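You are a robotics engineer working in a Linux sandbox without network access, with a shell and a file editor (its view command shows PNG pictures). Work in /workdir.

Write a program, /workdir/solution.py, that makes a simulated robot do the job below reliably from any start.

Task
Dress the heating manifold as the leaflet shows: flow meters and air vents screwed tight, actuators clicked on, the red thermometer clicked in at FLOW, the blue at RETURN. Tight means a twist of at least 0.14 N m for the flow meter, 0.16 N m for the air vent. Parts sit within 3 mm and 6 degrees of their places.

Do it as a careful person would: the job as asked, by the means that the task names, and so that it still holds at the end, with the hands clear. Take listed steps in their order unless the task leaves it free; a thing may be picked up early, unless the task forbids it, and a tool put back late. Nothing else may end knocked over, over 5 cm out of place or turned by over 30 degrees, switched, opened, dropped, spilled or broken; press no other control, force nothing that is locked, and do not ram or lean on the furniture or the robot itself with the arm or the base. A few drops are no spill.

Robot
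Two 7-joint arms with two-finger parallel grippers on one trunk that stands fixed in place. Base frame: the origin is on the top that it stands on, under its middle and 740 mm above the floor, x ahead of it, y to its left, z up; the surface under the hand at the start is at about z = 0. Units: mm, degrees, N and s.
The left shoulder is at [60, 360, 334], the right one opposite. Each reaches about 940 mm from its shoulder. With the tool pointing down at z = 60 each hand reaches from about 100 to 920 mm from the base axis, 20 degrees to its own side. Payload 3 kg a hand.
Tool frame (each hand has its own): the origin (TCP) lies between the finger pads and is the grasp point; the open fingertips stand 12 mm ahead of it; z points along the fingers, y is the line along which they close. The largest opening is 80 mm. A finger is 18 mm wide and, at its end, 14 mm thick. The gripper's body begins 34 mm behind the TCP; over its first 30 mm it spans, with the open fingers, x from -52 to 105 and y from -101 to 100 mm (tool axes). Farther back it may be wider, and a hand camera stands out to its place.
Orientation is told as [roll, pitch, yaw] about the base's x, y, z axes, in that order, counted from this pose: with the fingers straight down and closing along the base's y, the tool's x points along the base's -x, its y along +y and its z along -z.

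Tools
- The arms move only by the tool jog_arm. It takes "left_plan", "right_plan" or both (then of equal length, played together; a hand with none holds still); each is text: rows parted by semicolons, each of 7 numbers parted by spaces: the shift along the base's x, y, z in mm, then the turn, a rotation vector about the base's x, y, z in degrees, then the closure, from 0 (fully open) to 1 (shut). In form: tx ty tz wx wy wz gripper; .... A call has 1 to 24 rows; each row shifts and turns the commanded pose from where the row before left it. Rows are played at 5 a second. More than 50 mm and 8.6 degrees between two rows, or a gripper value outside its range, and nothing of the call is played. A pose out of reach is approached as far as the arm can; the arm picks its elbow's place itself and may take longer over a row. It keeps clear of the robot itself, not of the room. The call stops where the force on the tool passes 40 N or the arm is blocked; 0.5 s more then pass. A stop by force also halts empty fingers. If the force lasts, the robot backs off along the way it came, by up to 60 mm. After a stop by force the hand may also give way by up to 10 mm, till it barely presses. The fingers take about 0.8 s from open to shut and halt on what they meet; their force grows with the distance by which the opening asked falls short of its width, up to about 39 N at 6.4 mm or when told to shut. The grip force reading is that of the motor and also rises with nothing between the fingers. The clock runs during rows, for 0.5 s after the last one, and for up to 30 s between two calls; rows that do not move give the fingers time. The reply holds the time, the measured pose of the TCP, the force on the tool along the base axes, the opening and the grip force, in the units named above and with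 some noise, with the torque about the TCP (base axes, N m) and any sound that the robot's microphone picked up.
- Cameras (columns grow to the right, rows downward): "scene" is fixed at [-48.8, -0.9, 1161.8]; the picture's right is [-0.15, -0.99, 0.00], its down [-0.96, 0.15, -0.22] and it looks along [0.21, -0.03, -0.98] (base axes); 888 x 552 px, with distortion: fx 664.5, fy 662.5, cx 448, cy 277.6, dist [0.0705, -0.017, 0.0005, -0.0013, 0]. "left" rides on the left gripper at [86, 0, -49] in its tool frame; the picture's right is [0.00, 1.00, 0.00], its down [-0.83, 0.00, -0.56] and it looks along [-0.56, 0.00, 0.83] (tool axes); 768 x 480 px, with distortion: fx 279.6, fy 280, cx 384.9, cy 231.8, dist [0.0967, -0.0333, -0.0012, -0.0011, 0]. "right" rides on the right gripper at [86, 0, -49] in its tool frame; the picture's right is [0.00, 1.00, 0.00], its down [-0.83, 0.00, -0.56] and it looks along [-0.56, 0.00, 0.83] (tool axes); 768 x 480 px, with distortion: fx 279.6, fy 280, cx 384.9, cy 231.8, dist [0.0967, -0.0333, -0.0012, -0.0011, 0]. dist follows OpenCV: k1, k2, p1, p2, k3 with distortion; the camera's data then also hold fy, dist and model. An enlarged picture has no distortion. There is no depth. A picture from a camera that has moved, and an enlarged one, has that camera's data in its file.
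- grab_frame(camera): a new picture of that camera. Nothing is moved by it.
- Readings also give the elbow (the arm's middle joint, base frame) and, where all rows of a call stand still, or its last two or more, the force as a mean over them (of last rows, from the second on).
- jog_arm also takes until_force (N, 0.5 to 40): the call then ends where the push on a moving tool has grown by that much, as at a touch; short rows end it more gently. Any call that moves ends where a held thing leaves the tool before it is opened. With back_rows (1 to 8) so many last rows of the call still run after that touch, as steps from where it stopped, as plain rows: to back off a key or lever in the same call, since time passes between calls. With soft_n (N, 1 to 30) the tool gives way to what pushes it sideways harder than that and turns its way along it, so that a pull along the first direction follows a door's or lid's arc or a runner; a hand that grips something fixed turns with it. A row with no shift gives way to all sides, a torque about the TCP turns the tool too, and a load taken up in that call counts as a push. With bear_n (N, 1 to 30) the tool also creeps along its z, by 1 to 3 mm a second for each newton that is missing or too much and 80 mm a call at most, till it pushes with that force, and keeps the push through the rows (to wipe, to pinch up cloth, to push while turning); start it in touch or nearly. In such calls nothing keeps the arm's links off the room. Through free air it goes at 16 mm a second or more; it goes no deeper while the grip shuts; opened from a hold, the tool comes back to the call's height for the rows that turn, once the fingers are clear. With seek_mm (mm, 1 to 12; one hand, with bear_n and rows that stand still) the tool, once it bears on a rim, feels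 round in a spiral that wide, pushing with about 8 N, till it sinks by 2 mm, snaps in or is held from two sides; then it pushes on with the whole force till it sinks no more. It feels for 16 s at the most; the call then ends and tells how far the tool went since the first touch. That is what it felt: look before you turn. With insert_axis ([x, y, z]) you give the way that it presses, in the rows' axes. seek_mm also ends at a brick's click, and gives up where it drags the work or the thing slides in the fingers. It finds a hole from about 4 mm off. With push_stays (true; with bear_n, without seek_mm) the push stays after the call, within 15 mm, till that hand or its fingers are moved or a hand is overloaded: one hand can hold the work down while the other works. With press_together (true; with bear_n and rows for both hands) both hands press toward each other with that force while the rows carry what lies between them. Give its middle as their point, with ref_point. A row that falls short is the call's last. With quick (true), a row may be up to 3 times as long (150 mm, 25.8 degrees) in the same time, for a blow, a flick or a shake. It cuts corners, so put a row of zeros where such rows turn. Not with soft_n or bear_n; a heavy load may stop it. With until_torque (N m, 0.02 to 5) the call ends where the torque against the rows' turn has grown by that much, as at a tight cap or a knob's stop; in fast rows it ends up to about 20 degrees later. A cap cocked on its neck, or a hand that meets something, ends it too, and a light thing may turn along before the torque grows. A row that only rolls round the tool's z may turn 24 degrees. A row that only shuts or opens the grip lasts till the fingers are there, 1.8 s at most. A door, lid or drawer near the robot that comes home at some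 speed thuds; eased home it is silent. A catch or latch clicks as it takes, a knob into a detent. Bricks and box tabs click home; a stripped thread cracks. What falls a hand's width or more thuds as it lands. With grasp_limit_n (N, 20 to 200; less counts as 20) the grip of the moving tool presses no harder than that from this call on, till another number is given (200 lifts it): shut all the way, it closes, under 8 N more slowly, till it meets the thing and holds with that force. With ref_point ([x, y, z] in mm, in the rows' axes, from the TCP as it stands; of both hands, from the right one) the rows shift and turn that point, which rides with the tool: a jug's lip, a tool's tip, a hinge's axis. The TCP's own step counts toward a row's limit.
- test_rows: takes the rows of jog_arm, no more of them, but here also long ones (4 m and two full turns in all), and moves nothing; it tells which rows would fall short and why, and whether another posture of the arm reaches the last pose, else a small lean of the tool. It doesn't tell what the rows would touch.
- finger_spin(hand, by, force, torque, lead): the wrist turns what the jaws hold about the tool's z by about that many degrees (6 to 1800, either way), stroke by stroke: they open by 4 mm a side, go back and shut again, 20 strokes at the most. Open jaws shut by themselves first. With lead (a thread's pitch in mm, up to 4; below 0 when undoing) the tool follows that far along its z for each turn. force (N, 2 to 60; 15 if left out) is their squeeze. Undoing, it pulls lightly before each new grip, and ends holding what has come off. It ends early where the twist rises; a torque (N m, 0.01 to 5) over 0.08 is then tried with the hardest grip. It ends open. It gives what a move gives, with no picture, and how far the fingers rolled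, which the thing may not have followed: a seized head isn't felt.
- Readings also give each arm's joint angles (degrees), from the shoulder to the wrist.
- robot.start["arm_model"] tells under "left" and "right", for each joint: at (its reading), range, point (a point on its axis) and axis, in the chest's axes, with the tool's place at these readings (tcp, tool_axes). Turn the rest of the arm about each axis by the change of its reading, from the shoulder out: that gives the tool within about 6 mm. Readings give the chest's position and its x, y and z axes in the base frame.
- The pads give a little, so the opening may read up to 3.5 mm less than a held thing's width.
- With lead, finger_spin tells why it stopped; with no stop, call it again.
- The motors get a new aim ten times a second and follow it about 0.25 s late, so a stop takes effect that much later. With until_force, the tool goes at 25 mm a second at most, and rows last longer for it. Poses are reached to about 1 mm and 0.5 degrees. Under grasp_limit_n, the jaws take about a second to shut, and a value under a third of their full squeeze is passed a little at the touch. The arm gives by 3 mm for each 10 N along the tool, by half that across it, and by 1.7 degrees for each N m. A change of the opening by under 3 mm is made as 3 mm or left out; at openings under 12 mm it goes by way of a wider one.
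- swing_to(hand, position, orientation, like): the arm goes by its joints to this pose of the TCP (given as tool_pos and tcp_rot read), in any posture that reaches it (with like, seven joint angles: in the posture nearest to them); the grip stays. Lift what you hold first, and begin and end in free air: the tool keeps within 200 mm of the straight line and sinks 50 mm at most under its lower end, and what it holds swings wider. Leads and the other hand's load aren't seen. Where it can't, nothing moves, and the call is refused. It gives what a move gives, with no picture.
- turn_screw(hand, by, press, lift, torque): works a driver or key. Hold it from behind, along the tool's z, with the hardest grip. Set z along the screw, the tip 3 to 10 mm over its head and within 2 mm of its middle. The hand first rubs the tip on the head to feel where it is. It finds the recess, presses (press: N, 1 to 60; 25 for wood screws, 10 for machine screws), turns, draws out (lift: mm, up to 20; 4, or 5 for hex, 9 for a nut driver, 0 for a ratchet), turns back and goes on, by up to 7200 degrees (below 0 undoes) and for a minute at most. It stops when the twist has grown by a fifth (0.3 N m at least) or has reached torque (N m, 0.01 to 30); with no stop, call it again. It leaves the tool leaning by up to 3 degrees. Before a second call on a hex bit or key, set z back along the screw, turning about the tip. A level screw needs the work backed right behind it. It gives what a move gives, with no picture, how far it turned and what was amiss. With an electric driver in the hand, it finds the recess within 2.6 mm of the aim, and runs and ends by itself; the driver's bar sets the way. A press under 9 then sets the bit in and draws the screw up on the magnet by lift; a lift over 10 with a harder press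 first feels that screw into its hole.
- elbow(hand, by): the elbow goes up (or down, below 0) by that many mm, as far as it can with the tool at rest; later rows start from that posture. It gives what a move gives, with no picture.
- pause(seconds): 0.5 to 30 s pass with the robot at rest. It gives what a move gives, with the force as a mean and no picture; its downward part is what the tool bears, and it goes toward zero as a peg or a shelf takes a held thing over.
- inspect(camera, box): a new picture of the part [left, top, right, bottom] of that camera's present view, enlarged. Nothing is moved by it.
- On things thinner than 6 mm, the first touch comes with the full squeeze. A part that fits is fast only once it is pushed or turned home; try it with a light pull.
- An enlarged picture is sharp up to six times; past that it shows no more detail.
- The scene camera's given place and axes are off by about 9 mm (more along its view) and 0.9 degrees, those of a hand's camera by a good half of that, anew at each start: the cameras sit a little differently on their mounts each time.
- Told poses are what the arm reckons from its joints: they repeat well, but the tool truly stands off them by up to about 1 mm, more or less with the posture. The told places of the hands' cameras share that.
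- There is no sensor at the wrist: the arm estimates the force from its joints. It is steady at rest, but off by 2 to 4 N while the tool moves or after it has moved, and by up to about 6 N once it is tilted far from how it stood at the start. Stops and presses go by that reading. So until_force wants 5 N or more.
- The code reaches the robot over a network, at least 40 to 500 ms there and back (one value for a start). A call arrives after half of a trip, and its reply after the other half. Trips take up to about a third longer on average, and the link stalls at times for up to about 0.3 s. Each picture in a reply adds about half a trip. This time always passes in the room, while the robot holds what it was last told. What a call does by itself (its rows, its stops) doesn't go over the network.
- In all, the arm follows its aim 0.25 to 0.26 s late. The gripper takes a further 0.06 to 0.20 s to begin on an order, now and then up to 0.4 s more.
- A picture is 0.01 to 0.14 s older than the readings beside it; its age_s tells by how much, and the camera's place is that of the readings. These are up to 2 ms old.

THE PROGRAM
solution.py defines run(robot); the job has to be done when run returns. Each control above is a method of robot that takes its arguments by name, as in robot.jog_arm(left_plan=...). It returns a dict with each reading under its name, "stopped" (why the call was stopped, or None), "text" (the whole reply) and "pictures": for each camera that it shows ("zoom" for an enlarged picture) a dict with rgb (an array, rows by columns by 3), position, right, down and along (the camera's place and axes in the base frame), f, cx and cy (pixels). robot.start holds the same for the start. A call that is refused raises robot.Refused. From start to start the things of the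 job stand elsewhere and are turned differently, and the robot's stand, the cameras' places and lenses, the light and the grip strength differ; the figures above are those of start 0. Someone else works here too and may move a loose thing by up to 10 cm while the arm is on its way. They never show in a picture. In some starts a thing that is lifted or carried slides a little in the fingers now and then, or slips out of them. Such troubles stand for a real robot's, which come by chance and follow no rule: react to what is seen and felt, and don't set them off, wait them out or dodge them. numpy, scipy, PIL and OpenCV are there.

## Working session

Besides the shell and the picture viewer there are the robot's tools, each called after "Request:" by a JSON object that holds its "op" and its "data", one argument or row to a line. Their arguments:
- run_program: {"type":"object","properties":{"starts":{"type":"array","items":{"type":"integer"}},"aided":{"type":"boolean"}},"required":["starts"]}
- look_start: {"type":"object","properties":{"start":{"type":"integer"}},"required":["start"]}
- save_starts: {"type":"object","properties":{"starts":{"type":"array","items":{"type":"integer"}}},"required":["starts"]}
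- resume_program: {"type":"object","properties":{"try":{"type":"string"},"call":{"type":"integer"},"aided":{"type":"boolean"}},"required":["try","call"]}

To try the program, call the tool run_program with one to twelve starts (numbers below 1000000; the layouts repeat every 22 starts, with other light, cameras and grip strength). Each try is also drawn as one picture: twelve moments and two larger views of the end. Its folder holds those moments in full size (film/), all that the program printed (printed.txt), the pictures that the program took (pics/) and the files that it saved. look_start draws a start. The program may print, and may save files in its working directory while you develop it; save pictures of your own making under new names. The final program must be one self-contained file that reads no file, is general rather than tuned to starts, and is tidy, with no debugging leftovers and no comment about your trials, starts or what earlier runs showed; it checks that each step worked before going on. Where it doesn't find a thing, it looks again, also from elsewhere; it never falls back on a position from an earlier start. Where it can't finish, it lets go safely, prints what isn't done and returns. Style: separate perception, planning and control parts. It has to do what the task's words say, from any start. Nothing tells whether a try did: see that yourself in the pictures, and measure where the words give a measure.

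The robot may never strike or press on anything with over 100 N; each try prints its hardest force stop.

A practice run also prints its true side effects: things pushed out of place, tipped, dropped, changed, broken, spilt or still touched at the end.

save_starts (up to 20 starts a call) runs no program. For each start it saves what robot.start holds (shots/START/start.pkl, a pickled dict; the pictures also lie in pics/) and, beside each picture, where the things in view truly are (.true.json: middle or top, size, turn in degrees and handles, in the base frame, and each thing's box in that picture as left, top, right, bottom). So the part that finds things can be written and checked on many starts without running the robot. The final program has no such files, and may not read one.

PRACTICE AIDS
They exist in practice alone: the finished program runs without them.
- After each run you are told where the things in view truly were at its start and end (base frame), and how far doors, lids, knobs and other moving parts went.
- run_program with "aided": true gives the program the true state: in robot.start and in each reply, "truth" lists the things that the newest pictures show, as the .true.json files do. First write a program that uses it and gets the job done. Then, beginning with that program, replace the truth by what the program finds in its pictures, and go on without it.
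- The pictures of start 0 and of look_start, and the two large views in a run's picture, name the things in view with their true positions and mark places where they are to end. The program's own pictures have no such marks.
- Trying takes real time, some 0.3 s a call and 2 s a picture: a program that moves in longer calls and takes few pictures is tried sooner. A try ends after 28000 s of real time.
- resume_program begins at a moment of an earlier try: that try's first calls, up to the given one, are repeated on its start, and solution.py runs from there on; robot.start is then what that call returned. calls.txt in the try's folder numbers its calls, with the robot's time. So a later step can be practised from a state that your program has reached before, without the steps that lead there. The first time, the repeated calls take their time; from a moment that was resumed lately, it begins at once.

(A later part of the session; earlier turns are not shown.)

```bash
cd /workdir && cat src/50_plan.py
```

```text
@dataclass(frozen=True)
class Grip:
    """Fingers across a part: its width between them, the height on its axis where they meet it, how far they lean
    from the axis (the camera goes toward the top) and how far ahead of the TCP the axis passes.
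    On a lying part they may come down skewed about the vertical, to swing it into line as they shut, or rolled
    about its axis. On the table the part is let go with its axis at the tilt of release."""

    width: float
    height: float
    tilt: float = 0.0
    ahead: float = 0.0
    release: float = 0.0
    skew: float = 0.0
    roll: float = 0.0
    risk: float = 0.0

    @cached_property
    def held(self):
        """The part's pose in the tool's frame."""
        R = turn(self.tilt * EY) @ TOOL_DOWN
        return Pose(self.height * UP - self.ahead * R[:, 2], R).inverse()

    @property
    def straddle(self):
        """The opening at which the fingers first touch the part."""
        skew = np.radians(abs(self.skew))
        return self.width / np.cos(skew) + 18 * np.tan(skew)

    @property
    def cost(self):
        """Besides its own risk, a grip is less sure if it is skewed, slanted or shallow."""
        slant = abs(np.sin(np.radians(2 * self.tilt))) / 4
        return self.risk + (abs(self.skew) + abs(self.roll)) / 50 + slant + ramp(self.ahead, 6, 12)

    def taking(self, kind, pose, pitch=10):
        """The poses of the tool in which it may take a part."""
        if abs(pose.axis[2]) > 0.95:
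            spins = () if self.skew or self.roll else range(0, 360, pitch)
        else:
            side = unit(np.cross(pose.axis, UP))
            pose = Pose(pose.p, np.column_stack([np.cross(side, pose.axis), side, pose.axis]))
            spins = (self.roll, self.roll + 180)
        tools = [pose * Pose(np.zeros(3), turn(spin * UP)) * self.held.inverse() for spin in spins]
        return [tool.turned(turn(self.skew * UP), tool.p) for tool in tools]

    def leaving(self, kind, taken, spot, heading):
        """The part's pose as it is let go at a spot, and the poses of the tool that have it there."""
        goal = kind.resting(spot, heading, self.release)
        return goal, replace(self, skew=0.0, roll=0.0).taking(kind, goal, 20)


@dataclass(frozen=True)
class Pinch:
    """Fingers that close along a part that lies at a tilt, from its length down to a width, with the TCP ahead of
    the part's middle, above it and to its side. A leaning thermometer rises onto its rim between them."""

    width: float
    length: float
    release: float
    along: float
    above: float
    aside: float
    skew: float
    roll: float
    risk: float

    @property
    def straddle(self):
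        return self.length + (abs(self.skew) + abs(self.roll)) / 3

    @property
    def cost(self):
        return self.risk + abs(self.aside) / 20 + abs(self.skew) / 50 + abs(self.roll) / 30

    def taking(self, kind, pose):
        if abs(angle_between(pose.axis, UP) - self.release) > 15:
            return []
        heading = heading_of(pose.axis)
        tcp = kind.middle(pose) + turn(heading * UP) @ [self.along, self.aside, self.above]
        return [Pose(tcp, turn((heading + side + self.skew) * UP) @ turn(lean * EY) @ turn(self.roll * EX) @ TOOL_DOWN)
                for side, lean in grid([90, -90], [*span(30, 6), 38, 46, 55])]

    def leaving(self, kind, taken, spot, heading):
        goal = kind.resting(spot, heading, self.release)
        return goal, [tool for tool in self.taking(kind, goal) if np.allclose(
            turn(-heading * UP) @ tool.R, turn(-heading_of(taken[0].axis) * UP) @ taken[1].R, atol=0.01)]


class Hook:
    """The tip of the lower of two wide open fingers, set into a standing ring or collar to draw it over the table."""

    straddle, cost = 78, 0.0

    @cached_property
    def sets(self):
        """Poses of the tool, from the middle of the part's top, in which the tip goes well into the bore."""
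        tips, tools = np.vstack([solid.surface(1) for solid in fingers(80)[::4]]), []
        for pitch, roll in grid((-30, -20, 0, 20, 35, 48), (-32, -20, -8, 8, 20, 32)):
            R = turn(pitch * EY) @ turn(roll * EX) @ TOOL_DOWN
            points = np.float32(tips @ R.T)
            for rim in points[:, 2].min() + np.arange(8, 4, -0.5):
                middle, radius = cv2.minEnclosingCircle(points[points[:, 2] < rim, :2])
                if radius < 11.2:
                    tools.append(Pose(-np.r_[middle, rim], R))
                    break
        return tools

    def taking(self, kind, pose):
        if kind not in (RING, COLLAR) or pose.axis[2] < 0.95:
            return []
        return [Pose(pose.at(kind.height), turn(yaw * UP)) * tool for yaw in range(0, 360, 8) for tool in self.sets]


def ground_room(lean, above, roll=0.0, width=0.0):
    """How far to draw a leaning hand back from a point so that it stays clear of the ground below that point."""
    lean, roll = np.radians(np.abs([lean, roll]))
    lowest = max(12 + 9 * np.tan(lean) + (width / 2 + 18) * np.tan(roll), 52 * np.tan(lean) - 45)
    return max(0.0, lowest - (above - 1.6) / np.cos(lean) / np.cos(roll))


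def upright_grips(width, height, ground=0.0):
    """Grips on a standing part. The flattest ones reach in closest to the arms' bases, and are never held low."""
    places = [(tilt, height, 0.0) for tilt in (0, 15, -15, 25, -25, 35, 45)]
    places += [(55, max(height, 16.3), 0.0), (55, max(height, 14.3), 0.8)]
    return [Grip(width, at, tilt, ground_room(tilt, at - ground), risk=risk) for tilt, at, risk in places]


def either_way(*values):
    return (0, *values, *-np.array(values))


def lying_grips(kind, width, height, tilts, release, lying=None, skews=(), rolls=(), risk=0.0):
    """Grips on a part that rests at a tilt, its usual one unless another is given."""
    rests = [kind.tilts[0] if lying is None else lying, release]
    above = [kind.resting(np.zeros(3), 0, rest).at(height)[2] for rest in rests]
    return [Grip(width, height, tilt, max(ground_room(rests[0] - abs(tilt), above[0], roll, width),
                                          ground_room(rests[1] - abs(tilt), above[1])), release, skew, roll, risk)
            for skew, roll, tilt in grid(either_way(*skews), either_way(*rolls), tilts)]


def cross_grips(kind, places, skews, rolls):
    """Grips with which a lying part is moved as it lies, at some places given by width, height and risk."""
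    tilts = (90, -90, 70, -70, 110, -110, 130, -50, 145, -35)
    grips = [grip for width, height, risk in places
             for grip in lying_grips(kind, width, height, tilts, kind.tilts[0], None, skews, rolls, risk)]
    return [grip for grip in grips if grip.ahead < 13 and grip.straddle < 77]


def pinches(width, length, release, heights, along=0.0, asides=(), skews=(12,), rolls=(), risk=0.8):
    return [Pinch(width, length, release, along, *place, risk)
            for place in grid(heights, either_way(*asides), either_way(*skews), either_way(*rolls))]


# Grips with which a part can be fitted, put on its foot elsewhere, and laid down elsewhere; the best come first.
FITTING = {METER: [Grip(16, 44)], VENT: [Grip(32, 37)], COLLAR: [Grip(34, 20)], RING: [Grip(33, 14)],
           ACTUATOR: [Grip(41, 38)], **{kind: upright_grips(40, 28, 18.4) + [Grip(40, 25, 60, 3)] for kind in DIALS}}
STANDING = {METER: upright_grips(16, 44) + lying_grips(METER, 16, 42, (72, 77, 67), 0),
            VENT: upright_grips(32, 35) + lying_grips(VENT, 32, 34, (63, 55, 70), 0, rolls=(15,)),
            ACTUATOR: upright_grips(41, 36) + lying_grips(ACTUATOR, 41, 35, (63, 55, 70), 0, rolls=(15,)),
            COLLAR: upright_grips(34, 12) + lying_grips(COLLAR, 34, 8, (75, 65), 32, rolls=(15,)),
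            RING: upright_grips(33, 9.5) + lying_grips(RING, 33, 5.5, (75, 65), 32, rolls=(15,)),
            RED_DIAL: [], BLUE_DIAL: []}
SHIFTING = {METER: cross_grips(METER, [(16, 36, 0), (16, 46, 0), (24, 11, 0), (24, 4, 0.6)], (20, 40, 55), (12,))
            + pinches(54, 58, 96.7, (4, 9), asides=(5,), skews=(12, 24), rolls=(12,)),
            VENT: cross_grips(VENT, [(32, 28, 0), (32, 38, 0.4), (32, 19, 0.4), (27, 6, 0.8)], (20, 40), (12, 24))
            + pinches(54, 56, 90, (2, 9), asides=(6,), skews=(12, 24), rolls=(12,)),
            ACTUATOR: cross_grips(ACTUATOR, [(41, 26, 0), (41, 16, 0.3), (41, 36, 0.3), (41, 7, 0.7), (41, 43, 0.7)],
                                  (20, 35), (12, 24))
            + pinches(34, 56, 90, (-6,), asides=(6, 12), skews=(12, 24), rolls=(12,))
            + pinches(34, 56, 90, (0, 5), asides=(6, 12), skews=(12, 24), rolls=(12,), risk=1.5)
            + lying_grips(ACTUATOR, 41, 16, (143, 150), 95, lying=180)
            + lying_grips(ACTUATOR, 41, 16, (180, 160, 200), 180, lying=180, risk=1.5),
            COLLAR: cross_grips(COLLAR, [(34, 8, 0)], (), (15,)) + pinches(16, 20, 90, (5, 18)),
            RING: cross_grips(RING, [(33, 5.5, 0)], (), (15,)) + pinches(11, 16, 90, (5, 18)),
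            **{kind: lying_grips(kind, 40, 25, (48, -48, 30, -30, 70, -70), 48.4)
               + pinches(14, 70, 48.4, (24.5,), along=22) + pinches(14, 70, 48.4, (27,), along=22, risk=1.4)
               + pinches(14, 22, 90, (18,), along=9)
               + lying_grips(kind, 40, 25, (155,), 100, lying=180) for kind in DIALS}}


@dataclass(eq=False)
class Seat:
    """Where a part ends, and the shape and pose of what it goes over or into there."""

    name: str
    kind: Kind
    pose: Pose
    guide: Lathe
    base: Pose
    part: Part = None

    @property
    def mouth(self):
        """How far above its place the part meets the guide."""
        return self.base.at(self.guide.height)[2] - self.pose.p[2]

    @property
    def drop(self):
        """How far above its place the part is let go: a flow meter is longer than the fingers."""
        return 5.0 if self.kind is COLLAR else 0.0


def leaflet_steps(manifold):
    """All seats, in the leaflet's order."""
    bars = {"FLOW": manifold.FLOW, "RETURN": manifold.RETURN}

    def row(kind, guide, bar):
        bases = [manifold.on_bar(bars[bar], y) for y in manifold.CIRCUITS]
        return [Seat(f"{kind.name} {i}", kind, base, guide, base) for i, base in enumerate(bases, 1)]

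    def end(kind, guide, bar, y, height):
        return Seat(f"{kind.name} at {bar}", kind, manifold.on_bar(bars[bar], y, height), guide,
                    manifold.on_bar(bars[bar], y))

    return [*row(METER, manifold.METER_STUD, "FLOW"),
            *(end(VENT, manifold.VENT_STUD, bar, manifold.VENT_END, 0.0) for bar in bars),
            *row(COLLAR, METER, "FLOW"),
            *(end(kind, manifold.WELL, bar, manifold.WELL_END, 1.6) for kind, bar in zip((RED_DIAL, BLUE_DIAL), bars)),
            *row(RING, manifold.VALVE, "RETURN"), *row(ACTUATOR, RING, "RETURN")]


@dataclass
class Stop:
    """A pose of the tool that is reached straight down from a posture above it, with the jaws at an opening."""

    tool: Pose
    rise: float
    joints: np.ndarray
    opening: float
    cost: float

    @property
    def hover(self):
        return self.tool.shifted(self.rise * UP)


@dataclass
class Move:
    """One part is taken up and brought to a goal, where it is let go: its seat, or a better place on the table."""

    side: str
    part: Part
    grip: Grip | Pinch | Hook
    pick: Stop
    goal: Pose
    put: Stop
    seat: Seat = None

    @property
    def held(self):
        return self.put.tool.inverse() * self.goal

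    @property
    def strain(self):
        """How hard the part is to take."""
        return self.pick.cost + self.grip.cost

    @property
    def cost(self):
        return self.strain + self.put.cost


class Reach:
    """The stops that one arm has among some solids, with the other arm parked."""

    RISE = 65.0

    def __init__(self, world, side, solids):
        self.side, self.chain, self.barred = side, world.chains[side], world.barred[side]
        self.for_arm, self.for_hand = world.obstacles(side, solids, parked=True)
        self.headroom = cache(world.headroom)

    def _clearance(self, points, rise):
        """The gap that points keep beside things on their way down; negative if they touch something at its end."""
        if points[:, 2].min() < 1 or self.for_hand.gap(points, far=1) < 1:
            return -1.0
        return self.for_hand.gap(np.vstack([points + up * UP for up in (6, rise / 2, rise)]), far=14)

    def room(self, tool, width, rise=RISE):
        """The gap that the hand keeps on its way down, and the widest play of its jaws; None if it touches."""
        if tool.axis[2] > -0.25 or any(tool.is_near(barred, 15, angle) for barred, angle in self.barred):
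            return None
        body = self._clearance(tool(HAND_POINTS), rise)
        for play in (14, 8, 5, 2):
            if width + play <= 80 and body > play / 3:
                room = min(body, self._clearance(tool(finger_points(round(width + play))), rise))
                if room > play / 3:
                    return room, play
        return None

    def _stop(self, tool, opening, rise, cost):
        low = self.chain.solve(tool)
        high = None if low is None else self.chain.solve(tool.shifted(rise * UP), low)
        if high is None or np.abs(high - low).max() > 35:
            return None
        gap = min(arm_gaps(self.chain, q, self.for_arm).min() for q in (low, high))
        awkward = max(self.chain.awkwardness(q) for q in (low, high))
        if gap < 10 or awkward > 3:
            return None
        return Stop(tool, rise, high, opening, cost + awkward + ramp(gap, 35, 10) / 2 + abs(low[6] + 45) / 600)

    def stop(self, tools, width, rise=RISE):
        """The easiest stop at one of some poses of the tool, round something of a width; None if there is none."""
        best, stride = None, len(tools) // 18 + 1
        for batch in (tools[i::stride] for i in range(stride)):
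            if best and best.cost < 0.4:
                break
            free = [(ramp(room[0], 14, 2) + 4 / room[1] - 0.3, width + room[1], tool)
                    for tool in batch if (room := self.room(tool, width, rise))]
            for cost, opening, tool in sorted(free, key=lambda entry: entry[0]):
                if best and best.cost < cost + 0.15:
                    break
                stop = self._stop(tool, opening, rise, cost)
                if stop and (best is None or stop.cost < best.cost):
                    best = stop
        return best

    def narrowness(self, tool, way):
        """Grows as the body of the hand passes close to something on a straight way from a pose."""
        hand = np.vstack([tool(HAND_POINTS) + share * way for share in np.linspace(0, 1, 12)])
        return 3 * ramp(self.for_hand.gap(hand, far=8), 8, 1)

    def take(self, grip, kind, pose):
        """The easiest stop at which a grip takes a part from a pose."""
        if np.linalg.norm((pose.p - self.chain.shoulder)[:2]) > 920:
            return None
        return self.stop(grip.taking(kind, pose), grip.straddle, np.clip(self.headroom(kind, pose), 20, self.RISE))

    def free_spots(self, near):
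        """Places on the table with room round them, those near a point and in easy reach first."""
        spots = grid(np.arange(180, 620, 50), np.arange(-550, 551, 50), [0])
        room = np.min([solid.distance(spots + 12 * UP) for solid in self.for_hand.solids]
                      + [np.linalg.norm((spots - tool.p)[:, :2], axis=1) for tool, _ in self.barred], 0)
        reach = np.linalg.norm((spots - self.chain.shoulder)[:, :2], axis=1)
        cost = np.linalg.norm(spots - near, axis=1) / 400 + np.abs(reach - 440) / 150 + 2 * ramp(room, 130, 55)
        order = np.argsort(cost)
        return [tuple(spot) for spot in spots[order][room[order] > 55]]


class Planner:
    """Chooses the next move toward filling a seat: fit a part, else stand one up, else shift one into the open.
    If the seat's turn has not come yet, the seats before it count as filled by then."""

    def __init__(self, world, seat, before=()):
        self.world, self.seat = world, seat
        coming = [solid for earlier in before for solid in Part(earlier.kind, earlier.pose).solids]
        gone = [part for kind in {earlier.kind for earlier in before} - {seat.kind} for part in world.loose(kind)]
        self.now = cache(lambda side, part: Reach(world, side, world.things([part])))
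        self.then = cache(lambda side, part: Reach(world, side, world.things([part, *gone]) + coming))
        self.has_spot = cache(lambda side, part, grip: any(self._puts(side, part, grip, (part.pose, None))))
        self.seating, self.handy = cache(self.seating), cache(self.handy)

    def seating(self, side, part, grip):
        """The stop at which an arm has a part over the seat; to screw it on, the hand needs room to roll both ways."""
        seat, reach = self.seat, self.then(side, part)
        tools = grip.taking(seat.kind, seat.pose.shifted(seat.drop * UP), 4)
        if seat.kind in SCREWED:
            free = np.array([bool(reach.room(tool, grip.width)) for tool in tools])
            tools = list(itertools.compress(tools, np.all([np.roll(free, by) for by in range(-5, 6)], 0)))
        return reach.stop(tools, grip.width, seat.mouth - seat.drop + 48)

    def least_seating_cost(self, part):
        least = np.inf
        for grip, side in itertools.product(FITTING[part.kind], HANDS):
            if least > 0.8 and (put := self.seating(side, part, grip)):
                least = min(least, put.cost)
        return least

    def fits(self, part, pose):
        """Ways to fit a part from a pose; more slanted grips are tried only while none is easy."""
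        moves, goal = [], self.seat.pose.shifted(self.seat.drop * UP)
        for grip in FITTING[part.kind]:
            for side in HANDS:
                pick = self.then(side, part).take(grip, part.kind, pose)
                if pick and (put := self.seating(side, part, grip)):
                    moves.append(Move(side, part, grip, pick, goal, put, self.seat))
            if any(move.cost < 1.2 for move in moves):
                break
        return moves

    def picks(self, grips, part, pose, reach):
        """The easiest ways to take a part up with one of some grips, a few for each arm."""
        ways = []
        for side in HANDS:
            found = []
            for grip in sorted(grips, key=lambda grip: grip.cost):
                if sum(strain < grip.cost + 0.2 for strain, *_ in found) >= 3:
                    break
                if pick := reach(side, part).take(grip, part.kind, pose):
                    found.append((pick.cost + grip.cost, side, grip, pick))
            ways += sorted(found, key=lambda entry: entry[0])[:3]
        return sorted(ways, key=lambda entry: entry[0])

    def handy(self, part, spot, heading, tilt):
        """Whether a part that rests at a spot is easy to fit from there, or to turn further toward its foot."""
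        pose = part.kind.resting(spot, heading, tilt)
        limit = self.least_seating_cost(part) + 1.2
        if any(move.pick.cost < 1 and move.put.cost < limit for move in self.fits(part, pose)):
            return True
        onward = [grip for grip in (SHIFTING if tilt == 180 else STANDING)[part.kind] if grip.release < tilt]
        return any(pick.cost < 1 and self.has_spot(side, part, grip)
                   for _, side, grip, pick in self.picks(onward, part, pose, self.then))

    def _puts(self, side, part, grip, taken):
        """The poses at handy spots in which an arm can let a part go, each with its stop.
        Taken holds the poses of the part and of the tool as it is picked up."""
        reach, tilt = self.now(side, part), part.kind.settled(grip.release)
        headings = range(0, 360, 45) if grip.release % 180 else (0,)
        for spot, heading in itertools.product(reach.free_spots(taken[0].p)[:20 if tilt % 180 else 50], headings):
            goal, tools = grip.leaving(part.kind, taken, spot, heading)
            put = reach.stop(tools, grip.straddle)
            if put and put.cost < 1.6 and self.handy(part, spot, heading if tilt else 0, tilt):
                yield goal, put

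    def _relocations(self, grips, part, pose):
        """Ways to bring a part to a handy spot with the easiest of some grips that will do."""
        moves = []
        for _, side, grip, pick in self.picks(grips, part, pose, self.now):
            for goal, put in itertools.islice(self._puts(side, part, grip, (pose, pick.tool)), 5):
                moves.append(Move(side, part, grip, pick, goal, put))
                if put.cost < 0.7:
                    break
            if moves:
                break
        return moves

    def stands(self, part, pose):
        return self._relocations(STANDING[part.kind], part, pose)

    def shifts(self, part, pose):
        return self._relocations(SHIFTING[part.kind], part, pose)

    def _better_places(self, part):
        """Short, free shifts over the table after which a part is easy to take, the best first."""
        things, body, found = Obstacles(self.world.things([part])), load_points(part.kind, part.pose.shifted(UP)), []
        for length, heading in grid((35, 60, 90), range(0, 360, 30)):
            shift = length * direction(heading)
            if things.gap(np.vstack([body + share * shift for share in (0.25, 0.5, 0.75, 1)]), far=1) > 0:
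                found.append((self.strain(part, part.pose.shifted(shift), 0.6) + length / 200, shift))
        return [shift for strain, shift in sorted(found, key=lambda entry: entry[0]) if strain < 2.1]

    def drag(self, part):
        """The easiest way to draw a part to a better place; None if there is none."""
        hook, picks, moves = Hook(), [], []
        for side, tool in itertools.product(HANDS, hook.taking(part.kind, part.pose)):
            if pick := self.now(side, part).stop([tool], hook.straddle):
                picks.append((pick.cost + self.now(side, part).narrowness(tool, pick.rise * UP), side, pick))
        for shift in self._better_places(part) if picks else ():
            for cost, side, pick in sorted(picks, key=lambda entry: entry[0])[:16]:
                reach = self.now(side, part)
                halfway, put = (reach.stop([pick.tool.shifted(share * shift)], hook.straddle) for share in (0.5, 1))
                if halfway and put:
                    moves.append((cost + put.cost + reach.narrowness(pick.tool, shift),
                                  Move(side, part, hook, pick, part.pose.shifted(shift), put)))
            if len(moves) > 30:
                break
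        return min(moves, key=lambda entry: entry[0])[1] if moves else None

    def next_move(self, parts, fitting=True):
        """The easiest move of one of the parts in a grip. One that has to be followed by others counts as harder."""
        found, unavoidable = [], self.least_seating_cost(parts[0])
        if np.isinf(unavoidable):
            return None
        for more, ways in ((-unavoidable, self.fits), (1.6, self.stands), (3.6, self.shifts))[not fitting:]:
            if any(extra + move.cost < more + 0.8 for extra, move in found):
                break
            found += [(more, move) for part in parts for move in ways(part, part.pose)]
        return min(found, key=lambda entry: entry[0] + entry[1].cost)[1] if found else None

    def strain(self, part, pose, enough):
        """How hard a part will be to take from a pose when the seat's turn has come; less than enough is not sought."""
        least, kind = np.inf, part.kind
        for grip, side in itertools.product(FITTING[kind] + STANDING[kind] + SHIFTING[kind], HANDS):
            if least > max(enough, grip.cost):
                pick = self.then(side, part).take(grip, kind, pose)
                least = min(least, pick.cost + grip.cost) if pick else least
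        return least


class Agenda:
    """Decides which part is moved next."""

    def __init__(self, world):
        self.world, self.seats = world, leaflet_steps(world.manifold)
        self.lasting, self.cleared = [], []

    @property
    def todo(self):
        return [seat for seat in self.seats if not seat.part]

    def _planner_for(self, kind):
        """A planner for the time at which the last part of a kind is fitted."""
        todo = self.todo
        last = max(i for i, seat in enumerate(todo) if seat.kind is kind)
        return Planner(self.world, todo[last], todo[:last])

    def _unblocking(self, part):
        """A move for a loose neighbour of a part: the nearest of those that have been cleared away least often."""
        apart = {other: np.linalg.norm(other.middle - part.middle)
                 for other in self.world.parts if not other.seated and other is not part}
        for other in sorted(apart, key=lambda other: (self.cleared.count(other), apart[other])):
            if apart[other] < 200 and (move := self._planner_for(other.kind).next_move([other], fitting=False)):
                self.cleared.append(other)
                return move
        return None

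    def _freeing(self, part):
        """A move toward freeing a part that no grip gets at: if it is not its neighbours' fault, it is dragged."""
        alone = copy.copy(self.world)
        alone.parts = [other for other in self.world.parts if other.seated or other is part]
        if Planner(alone, self.todo[0]).strain(part, part.pose, 2.5) <= 2.5 and (move := self._unblocking(part)):
            return move
        return self._planner_for(part.kind).drag(part) or self._unblocking(part)

    def _rescue(self):
        """A move for a part near the manifold that the parts still to be fitted would shut in."""
        for part in self.world.parts:
            near = min(solid.distance(part.middle[None])[0] for solid in self.world.manifold.bars) < 130
            if near and not part.seated and part.pose not in self.lasting:
                planner = self._planner_for(part.kind)
                if planner.strain(part, part.pose, 1.6) <= 1.6:
                    self.lasting.append(part.pose)
                elif move := planner.next_move([part], fitting=False) or self._freeing(part):
                    return move
        return None

    def next_move(self):
        """The next move toward filling the first empty seat; None if there is none."""
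        seat = self.todo[0]
        planner, parts = Planner(self.world, seat), self.world.loose(seat.kind)
        if perched := [part for part in parts if part.perched]:
            return planner.next_move(perched)
        if move := self._rescue() or (parts and planner.next_move(parts)):
            return move
        return next((move for part in parts if (move := self._freeing(part))), None)
```

```bash
cd /workdir && cat dev/st.py dev/log.py dev/t_job.py dev/tight.py /tmp/r4.py dev/eval_find.py; cat dev/closeups.py
```

```text
exec(open('/workdir/dev/off.py').read())
KN={k.name:k for k in KINDS}
def state(run,call,n=None):
    f=glob.glob(f'/workdir/runs/{run}*/state{call:04d}.pkl')[0] if call else sorted(glob.glob(f'/workdir/runs/{run}*/world.pkl'))[0]
    D=pickle.load(open(f,'rb')); s=start(int(run.split('start')[1])%22)
    w=World({h:Chain(s['arm_model'][h],Pose(s['chest position'],np.transpose(s['chest axes']))) for h in HANDS})
    w.manifold=Manifold(Pose(*D['manifold'])); w.leaflet=Pose(*D['leaflet']); w.surveyed=True; w.joints={h:w.parked(h) for h in HANDS}
    w.parts=[Part(KN[n],Pose(p,Q),s,x) for (n,p,Q),s,x in zip(D['parts'],D['seated'],D['perched'])]
    A=Agenda(w)
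    for s,i in zip(A.seats,D.get('seats',[])): s.part=None if i is None else w.parts[i]
    return w,A
def cams_of(run,call):
    D=pickle.load(open(glob.glob(f'/workdir/runs/{run}*/state{call:04d}.pkl')[0],'rb')); C={}
    for h,e in D['cams'].items(): c=C[h]=Camera(); c.error=Pose(*e[:2]); c.table=e[2]
    return C
def view_of(run,call,cam,w,opening=60):
    f=[f for f in glob.glob(f'/workdir/runs/{run}*/pics/*.png') if int(os.path.basename(f).split('_')[0])==call][0]
    return load(f,cam,w.furniture(),opening)
def view_of(run,call,cam,w,opening=60):
    d=glob.glob(f'/workdir/runs/{run}*')[0]
    calls=[int(l.split()[0]) for l in open(d+'/calls.txt') if l.split() and l.split()[-1] in('inspect','grab_frame')]
    fs=sorted((f for f in glob.glob(d+'/pics/*.png') if '/000_' not in f),key=lambda f:int(os.path.basename(f).split('_')[0]))
    return load(fs[calls.index(call)],cam,w.furniture(),opening)
def survey_views(run):
    """the calibrated pictures of a logged run's survey"""
    w,A=state(run,0); d=glob.glob(f'/workdir/runs/{run}*')[0]; D=pickle.load(open(d+'/world.pkl','rb')); C={}
    for h,e in D['cams'].items(): c=C[h]=Camera(); c.error=Pose(*e[:2]); c.table=e[2]
    last=int(re.search(r'\[(\d+)\] RECOUNT',open(d+'/log.txt').read())[1])
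    n=sum(1 for l in open(d+'/calls.txt') if l.split() and l.split()[-1] in('inspect','grab_frame') and int(l.split()[0])<=last)
    fs=sorted((f for f in glob.glob(d+'/pics/*.png') if '/000_' not in f),key=lambda f:int(os.path.basename(f).split('_')[0]))[:n]
    W=[load(f,C[f[:-4].split('_')[-1]],w.manifold.solids) for f in fs if f[:-4].split('_')[-1] in C]
    return w,W
def searches(run):
    """(call, world, views, middle, reach) of each recount after the survey of a logged run"""
    d=glob.glob(f'/workdir/runs/{run}*')[0]; L=open(d+'/log.txt').read().split('\n'); w0,W=survey_views(run); lf=find_leaflet(W,w0.manifold)
    calls=[(int(l.split()[0]),l.split()[-1]) for l in open(d+'/calls.txt') if l.split() and l.split()[-1] in('inspect','grab_frame')]
    fs=sorted((f for f in glob.glob(d+'/pics/*.png') if '/000_' not in f),key=lambda f:int(os.path.basename(f).split('_')[0]))
    wid={}; now={'l':80,'r':80}; rec=[]
    for l in L:
        m=re.match(r'\[(\d+)\] [ *] \w+ ([lr]) .* w ([\d.]+) q7',l)
        if m: now=dict(now); now[m[2]]=float(m[3]); wid[int(m[1])]=now
        if 'RECOUNT' in l: rec.append(int(l[1:l.index(']')]))
    states=sorted(int(f[-8:-4]) for f in glob.glob(d+'/state*.pkl'))
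    for lo,hi in zip(rec,rec[1:]):
        st=max([s for s in states if s<hi] or [0]); w,_=state(run,st); w.leaflet=lf; C=cams_of(run,states[0]); V=[]
        for f,(c,k) in zip(fs,calls):
            if lo<c<=hi and k=='grab_frame' and (sd:=f[:-4].split('_')[-1]) in C: V.append(load(f,C[sd],w.furniture(),wid[max(x for x in wid if x<c)][sd[0]]))
        yield hi,w,V

# ---------------- development only ----------------
import pickle,time,os,json
np.set_printoptions(precision=1,suppress=True,linewidth=200)
LOG=open('log.txt','w'); NC=[0]; STATE={}
def log(*a): print(f'[{NC[0]}]',*a,file=LOG,flush=True)
_call=Link.__call__
def spy(self,name,**k):
    NC[0]+=1
    try: r=_call(self,name,**k)
    except Trouble as e:
        NC[0]-=1; log('REFUSED',name,k.get('hand'),k.get('position'),k.get('like'),'from',self.readings.get(str(k.get('hand'))+'_joint angles')); raise
    if r.get('truth'): STATE['truth']=r['truth']
    opts={a:b for a,b in k.items() if a not in('left_plan','right_plan','position','orientation','like','hand','camera','box','insert_axis')}
    if 'time' in r:
        sd=k.get('hand') or ('left' if 'left_plan' in k else 'right')
        notes=[l for l in r['text'].split('\n') if l.strip() and not l.startswith(('left_','right_','time','chest','truth','stops so far','head pan')) and 'joints allow' not in l]
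        if opts or r.get('stopped') or notes or 1: log('*' if opts or notes else ' ',name,sd[0],opts or '','t=%.0f'%r['time'],np.array(r[sd+'_tool_pos']),'F',np.array(r[sd+'_wrist_force']),'w',r[sd+'_grip_width'],'q7',r[sd+'_joint angles'][6],'T',r[sd+'_torque'][2],' | '.join(notes)[:400])
    return r
Link.__call__=spy
def wrap(name,fmt):
    f=globals()[name]
    def g(*a,**k):
        r=f(*a,**k); log(' ',name,fmt(a,r)); STATE.setdefault('seen',[]).append((NC[0],name,a,r)); dump_seen(name,a,r); return r
    globals()[name]=g
def dump_seen(name,a,r):
    v=a[0][0] if isinstance(a[0],list) else a[0]; shape=a[1]; P=r[0] if isinstance(r,tuple) else a[2].shifted(r)
    im=(255*(v.rgb/255.)**.8).astype('u1').copy(); px,seen=v.look(shape.edges(P,v.pose.p,1.5)[0])
    for u in px[seen]: cv2.circle(im,(int(u[0]*16),int(u[1]*16)),22,(0,255,0),-1,cv2.LINE_AA,4)
    cv2.imwrite(f'o{NC[0]:04d}_{name[7:]}.jpg',im[::-1,::-1,::-1]); STATE['seen'].clear()
wrap('locate_resting',lambda a,r:f'{a[1].name} d={a[1].middle(r[0])-a[1].middle(a[2])} ang={angle_between(r[0].axis,a[2].axis):.1f} s={r[1]:.2f}')
wrap('locate_held',lambda a,r:f'd={(a[1].middle(r[0])-a[1].middle(a[2]))@a[3].R} ang={turn_vector(turn_onto(a[2].axis,r[0].axis))@a[3].R} s={r[1]:.2f}')
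wrap('locate_guide',lambda a,r:f'd={r}')
wrap('locate_fitted',lambda a,r:f'{a[1].name} d={r[0].p-a[2].p} ang={angle_between(r[0].axis,UP):.1f} s={r[1]:.2f}')
KN={k.name:k for k in KINDS}
def save_state(c,seats=()):
    w=c.world; P=lambda p:(p.p,p.R)
    pickle.dump(dict(manifold=P(w.manifold.pose),leaflet=P(w.leaflet),parts=[(p.kind.name,*P(p.pose)) for p in w.parts],seated=[p.seated for p in w.parts],perched=[p.perched for p in w.parts],
      seats=[w.parts.index(s.part) if s.part in w.parts else None for s in seats],
      cams={h:(a.camera.error.p,a.camera.error.R,a.camera.table,*P(a.manifold.pose)) for h,a in c.arms.items()}),open('world.pkl' if not os.path.exists('world.pkl') else f'state{NC[0]:04d}.pkl','wb'))
def resumed(robot):
    """a crew in the state named in dev/resume.json"""
    if 'arm_model' in robot.start and robot.start['time']==0: return None,None
    R=json.load(open('/workdir/dev/resume.json')); s0=pickle.load(open(f"/workdir/shots/{R['start']%22}/start.pkl",'rb')); D=pickle.load(open('/workdir/runs/'+R['state'],'rb'))
    for k in ('arm_model','chest position','chest axes'): robot.start.setdefault(k,s0[k])
    robot.start['pictures']=s0['pictures'] if 'left' not in robot.start.get('pictures',{}) else robot.start['pictures']; NC[0]=R['call']
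    c=Crew(robot); w=c.world; w.manifold=Manifold(Pose(*D['manifold'])); w.leaflet=Pose(*D['leaflet']); w.surveyed=True
    w.parts=[Part(KN[n],Pose(p,Q),s) for (n,p,Q),s in zip(D['parts'],D.get('seated',[False]*30))]
    for h,a in c.arms.items():
        e=D['cams'][h]; a.camera.error=Pose(*e[:2]); a.camera.table=e[2]; a.manifold=Manifold(Pose(*e[3:]))
    for p,x in zip(w.parts,D.get('perched',[])): p.perched=x
    seats=leaflet_steps(w.manifold)
    for s,i in zip(seats,D.get('seats',[])): s.part=None if i is None else w.parts[i]
    return c,seats
def truth_near(name,p):
    L=[t for t in STATE.get('truth',[]) if name in t['name']]
    return min(L,key=lambda t:np.linalg.norm(np.array(t['centre'][:2])-p[:2])) if L else None
_om=outline_match
def outline_match(*a):
    r=_om(*a); log('CALIB',round(r,2),a[0][0].camera.error.p); return r
import traceback
_carry=Job._carry_out
def carry(self,mv):
    save_state(self.crew,self.agenda.seats); g=mv.grip
    log('MOVE',mv.seat.name if mv.seat else mv.part.kind.name+(' ^' if mv.goal.axis[2]>.8 else ' ~'),mv.side,f'h{g.height:g} t{g.tilt:g} s{g.skew:g} r{g.roll:g}' if isinstance(g,Grip) else 'hook' if isinstance(g,Hook) else f'pinch{g.above}',mv.part.middle,f'tilt {angle_between(mv.part.pose.axis,UP):.0f}','->',mv.part.kind.middle(mv.goal),f'cost {mv.pick.cost:.1f} {mv.put.cost:.1f} cpu {time.process_time():.0f}')
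    _carry(self,mv)
Job._carry_out=carry
_T=Trouble.__init__
def _ti(self,*a): _T(self,*a); log('TROUBLE',*a)
Trouble.__init__=_ti
_rc=Crew._recount
def rc(self,*a,**k):
    old=list(self.world.parts); _rc(self,*a,**k)
    d=lambda p:(p.kind.name,p.middle.round().tolist(),round(angle_between(p.pose.axis,UP)))
    log('RECOUNT gone',[d(p) for p in old if p not in self.world.parts],'new',[d(p) for p in self.world.parts if p not in old] if old else len(self.world.parts),'missing',[k.name for k in self.world.missing()],f'cpu {time.process_time():.0f}')
Crew._recount=rc
if os.path.exists('/workdir/dev/hook.py'): exec(open('/workdir/dev/hook.py').read())
def run(robot):
    c,seats=resumed(robot); job=Job(robot)
    try:
        if c is None: job.work()
        else:
            job.crew,job.world=c,c.world; job.agenda=Agenda(c.world); job.agenda.seats=seats
            while job.agenda.todo: job._fill(job.agenda.todo[0])
    except Trouble as t: print('Giving up',t); log(traceback.format_exc())
    try: job.let_go(); job.withdraw()
    except Trouble as t: print('withdraw',t)
    job.report(); print('calls',NC[0],'t',job.crew.link.readings['time'],'cpu',round(time.process_time()))
import re,sys,glob,numpy as np
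for d in sorted(sum((glob.glob('/workdir/runs/'+a+'*') for a in sys.argv[1:]),[])):
    L=[l for l in open(d+'/log.txt')]; cur=None; out=[]
    T=lambda l: float(re.search(r' T (-?[\d.]+)',l)[1])
    for i,l in enumerate(L):
        if 'MOVE' in l: cur=[l.split('MOVE ')[1].split(' h')[0],[],[],[]]; out.append(cur)
        if re.search(r"grasp_limit_n': (40|3\d)\}",l) and i+2<len(L) and ' T ' in L[i+2]:
            cur[1].append(round(T(L[i+1])-T(L[i+2]),2)); cur[2].append(T(L[i+1])); cur[3].append(float(re.search(r' w ([\d.]+)',L[i+1])[1]))
    print(d.split('/')[-1])
    for n,r,h,w in out:
        if r: print('  %-24s n=%2d mean %.2f held %.2f w %.1f'%(n,len(r),np.mean(r),np.mean(h),np.mean(w)),r)
exec(open('/workdir/dev/st.py').read())
run='064_start97'; w,A=state(run,1063); C=cams_of(run,1063)
d=glob.glob(f'/workdir/runs/{run}*')[0]
calls=[(int(l.split()[0]),l.split()[-1]) for l in open(d+'/calls.txt') if l.split() and l.split()[-1] in('inspect','grab_frame')]
print([c for c in calls if 1014<c[0]<1080])
ims=[cv2.imread(d+'/o1069_resting.jpg')[::-1,::-1,::-1]]
fs=sorted((f for f in glob.glob(d+'/pics/*.png') if '/000_' not in f),key=lambda f:int(os.path.basename(f).split('_')[0]))
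P=np.array([[211,408,26.]])
for f,(c,k) in zip(fs,calls):
    if 1014<c<1080 and k=='grab_frame':
        v=load(f,C[f[:-4].split('_')[-1]],w.furniture(),50); px,seen=v.look(P)
        if seen[0]:
            x,y=px[0].astype(int); r=int(60*v.scale(P[0]))+10
            crop=np.pad(v.rgb,((200,200),(200,200),(0,0)))[y+200-r:y+200+r,x+200-r:x+200+r]; ims.append(cv2.resize((255*(crop/255.)**.7).astype('u1'),(330,330),interpolation=cv2.INTER_CUBIC)); print(c,f[-14:],v.pose.p.round(),round(v.scale(P[0]),2))
ims[0]=cv2.resize(ims[0],(528,330))
mont(ims,3)
exec(open('/workdir/dev/off.py').read())
from multiprocessing import Pool
def one(d):
    W,Z,m,lf,cams,T=cached(d); t=time.time()
    F=find_parts(W+Z,m,KINDS,m.pose([45,-10,0]),(330,650),STAND+m.solids+[Leaflet.solid(lf)]); o=f'{os.path.basename(d)} {time.time()-t:.0f}s leaflet {m.pose.local(lf.p)[:2].round()} '
    keep=[]
    for k in KINDS:
        L=[f for f in F if f[1] is k]; o+=' | '+k.name.split()[-1 if 'ther' not in k.name else 0][:4]
        for i,(s,_,p) in enumerate(L):
            e=truth_error(k,p,T); bad=e and k not in (VENT,) and (np.linalg.norm(e[0])>3 or (e[1]>5 and k is not ACTUATOR))
            o+=(' %d' if i<k.count else ' (%d)')%(s*100)+('!%d,%d'%(np.linalg.norm(e[0]),e[1]) if bad and i<k.count else '')+('t%d'%angle_between(p.axis,UP) if 'ther' in k.name else '')
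            if i<k.count: keep.append((k.name,p.p,p.R))
        if len(L)<k.count: o+=' MISSING'
    pickle.dump(keep,open('/tmp/found_'+os.path.basename(d)+'.pkl','wb'))
    return o
cv2.setNumThreads(1)
with Pool(2) as p:
    for o in p.imap(one,[d for d in SURVEYS if len(sys.argv)<2 or d.split('start')[1] in sys.argv]): print(o,flush=True)
# closeups.py RUNS: scores of the first close-up of each move on a grey part
exec(open('/workdir/dev/st.py').read())
def cases(run):
    d=glob.glob(f'/workdir/runs/{run}*')[0]; L=open(d+'/log.txt').read().split('\n'); wid=80; mv=None
    calls=[int(l.split()[0]) for l in open(d+'/calls.txt') if l.split() and l.split()[-1] in('inspect','grab_frame')]
    fs=sorted((f for f in glob.glob(d+'/pics/*.png') if '/000_' not in f),key=lambda f:int(os.path.basename(f).split('_')[0]))
    if len(fs)!=len(calls): return
    first=True
    for i,l in enumerate(L):
        if m:=re.search(r' w ([\d.]+) q7',l): wid=float(m[1])
        if m:=re.match(r'\[(\d+)\] MOVE .* (left|right) .*?\[(.*?)\] tilt',l): mv=(0 if first else int(m[1]),m[2],np.array(m[3].split(),float)); first=False
        elif mv and (m:=re.match(r'\[(\d+)\]   locate_resting .* s=([\d.]+)',l)):
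            try: w,A=state(run,mv[0])
            except Exception as e: mv=None; continue
            D=pickle.load(open(d+(f'/state{mv[0]:04d}.pkl' if mv[0] else '/world.pkl'),'rb')); c=Camera(); e=D['cams'][mv[1]]; c.error=Pose(*e[:2]); c.table=e[2]
            part=min(w.parts,key=lambda p:np.linalg.norm(p.middle-mv[2]))
            v=load(fs[calls.index(int(m[1]))],c,w.furniture()+[s for p in w.parts if p is not part for s in p.solids],wid)
            yield int(m[1]),w,part,v,float(m[2]),any('not where' in x for x in L[i+1:i+3]); mv=None
if __name__=='__main__':
  for run in sys.argv[1:]:
    for call,w,part,v,s,lost in cases(run):
        k=part.kind
        if not k.grey and not lost and s>.6: continue
        def sc(p):
            pose,s=locate_resting(v,k,p,w.manifold); return '%.2f c%.2f e%.2f f%.2f'%(s,colour_match(v,k,pose,IN_PLACE)[0][0],edge_match(v,k,pose,IN_PLACE,.5)[0],edge_match(v,k,pose,IN_PLACE,.3)[0])
        t=round(angle_between(part.pose.axis,UP)); o=f'{run} {call} {k.name} {t} {"LOST" if lost else "ok"} {sc(part.pose)}'
        if k is ACTUATOR: o+=' | flip '+sc(k.resting(w.manifold.ground(part.middle),heading_of(-part.pose.axis),180-t))
        print(o,flush=True)
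```

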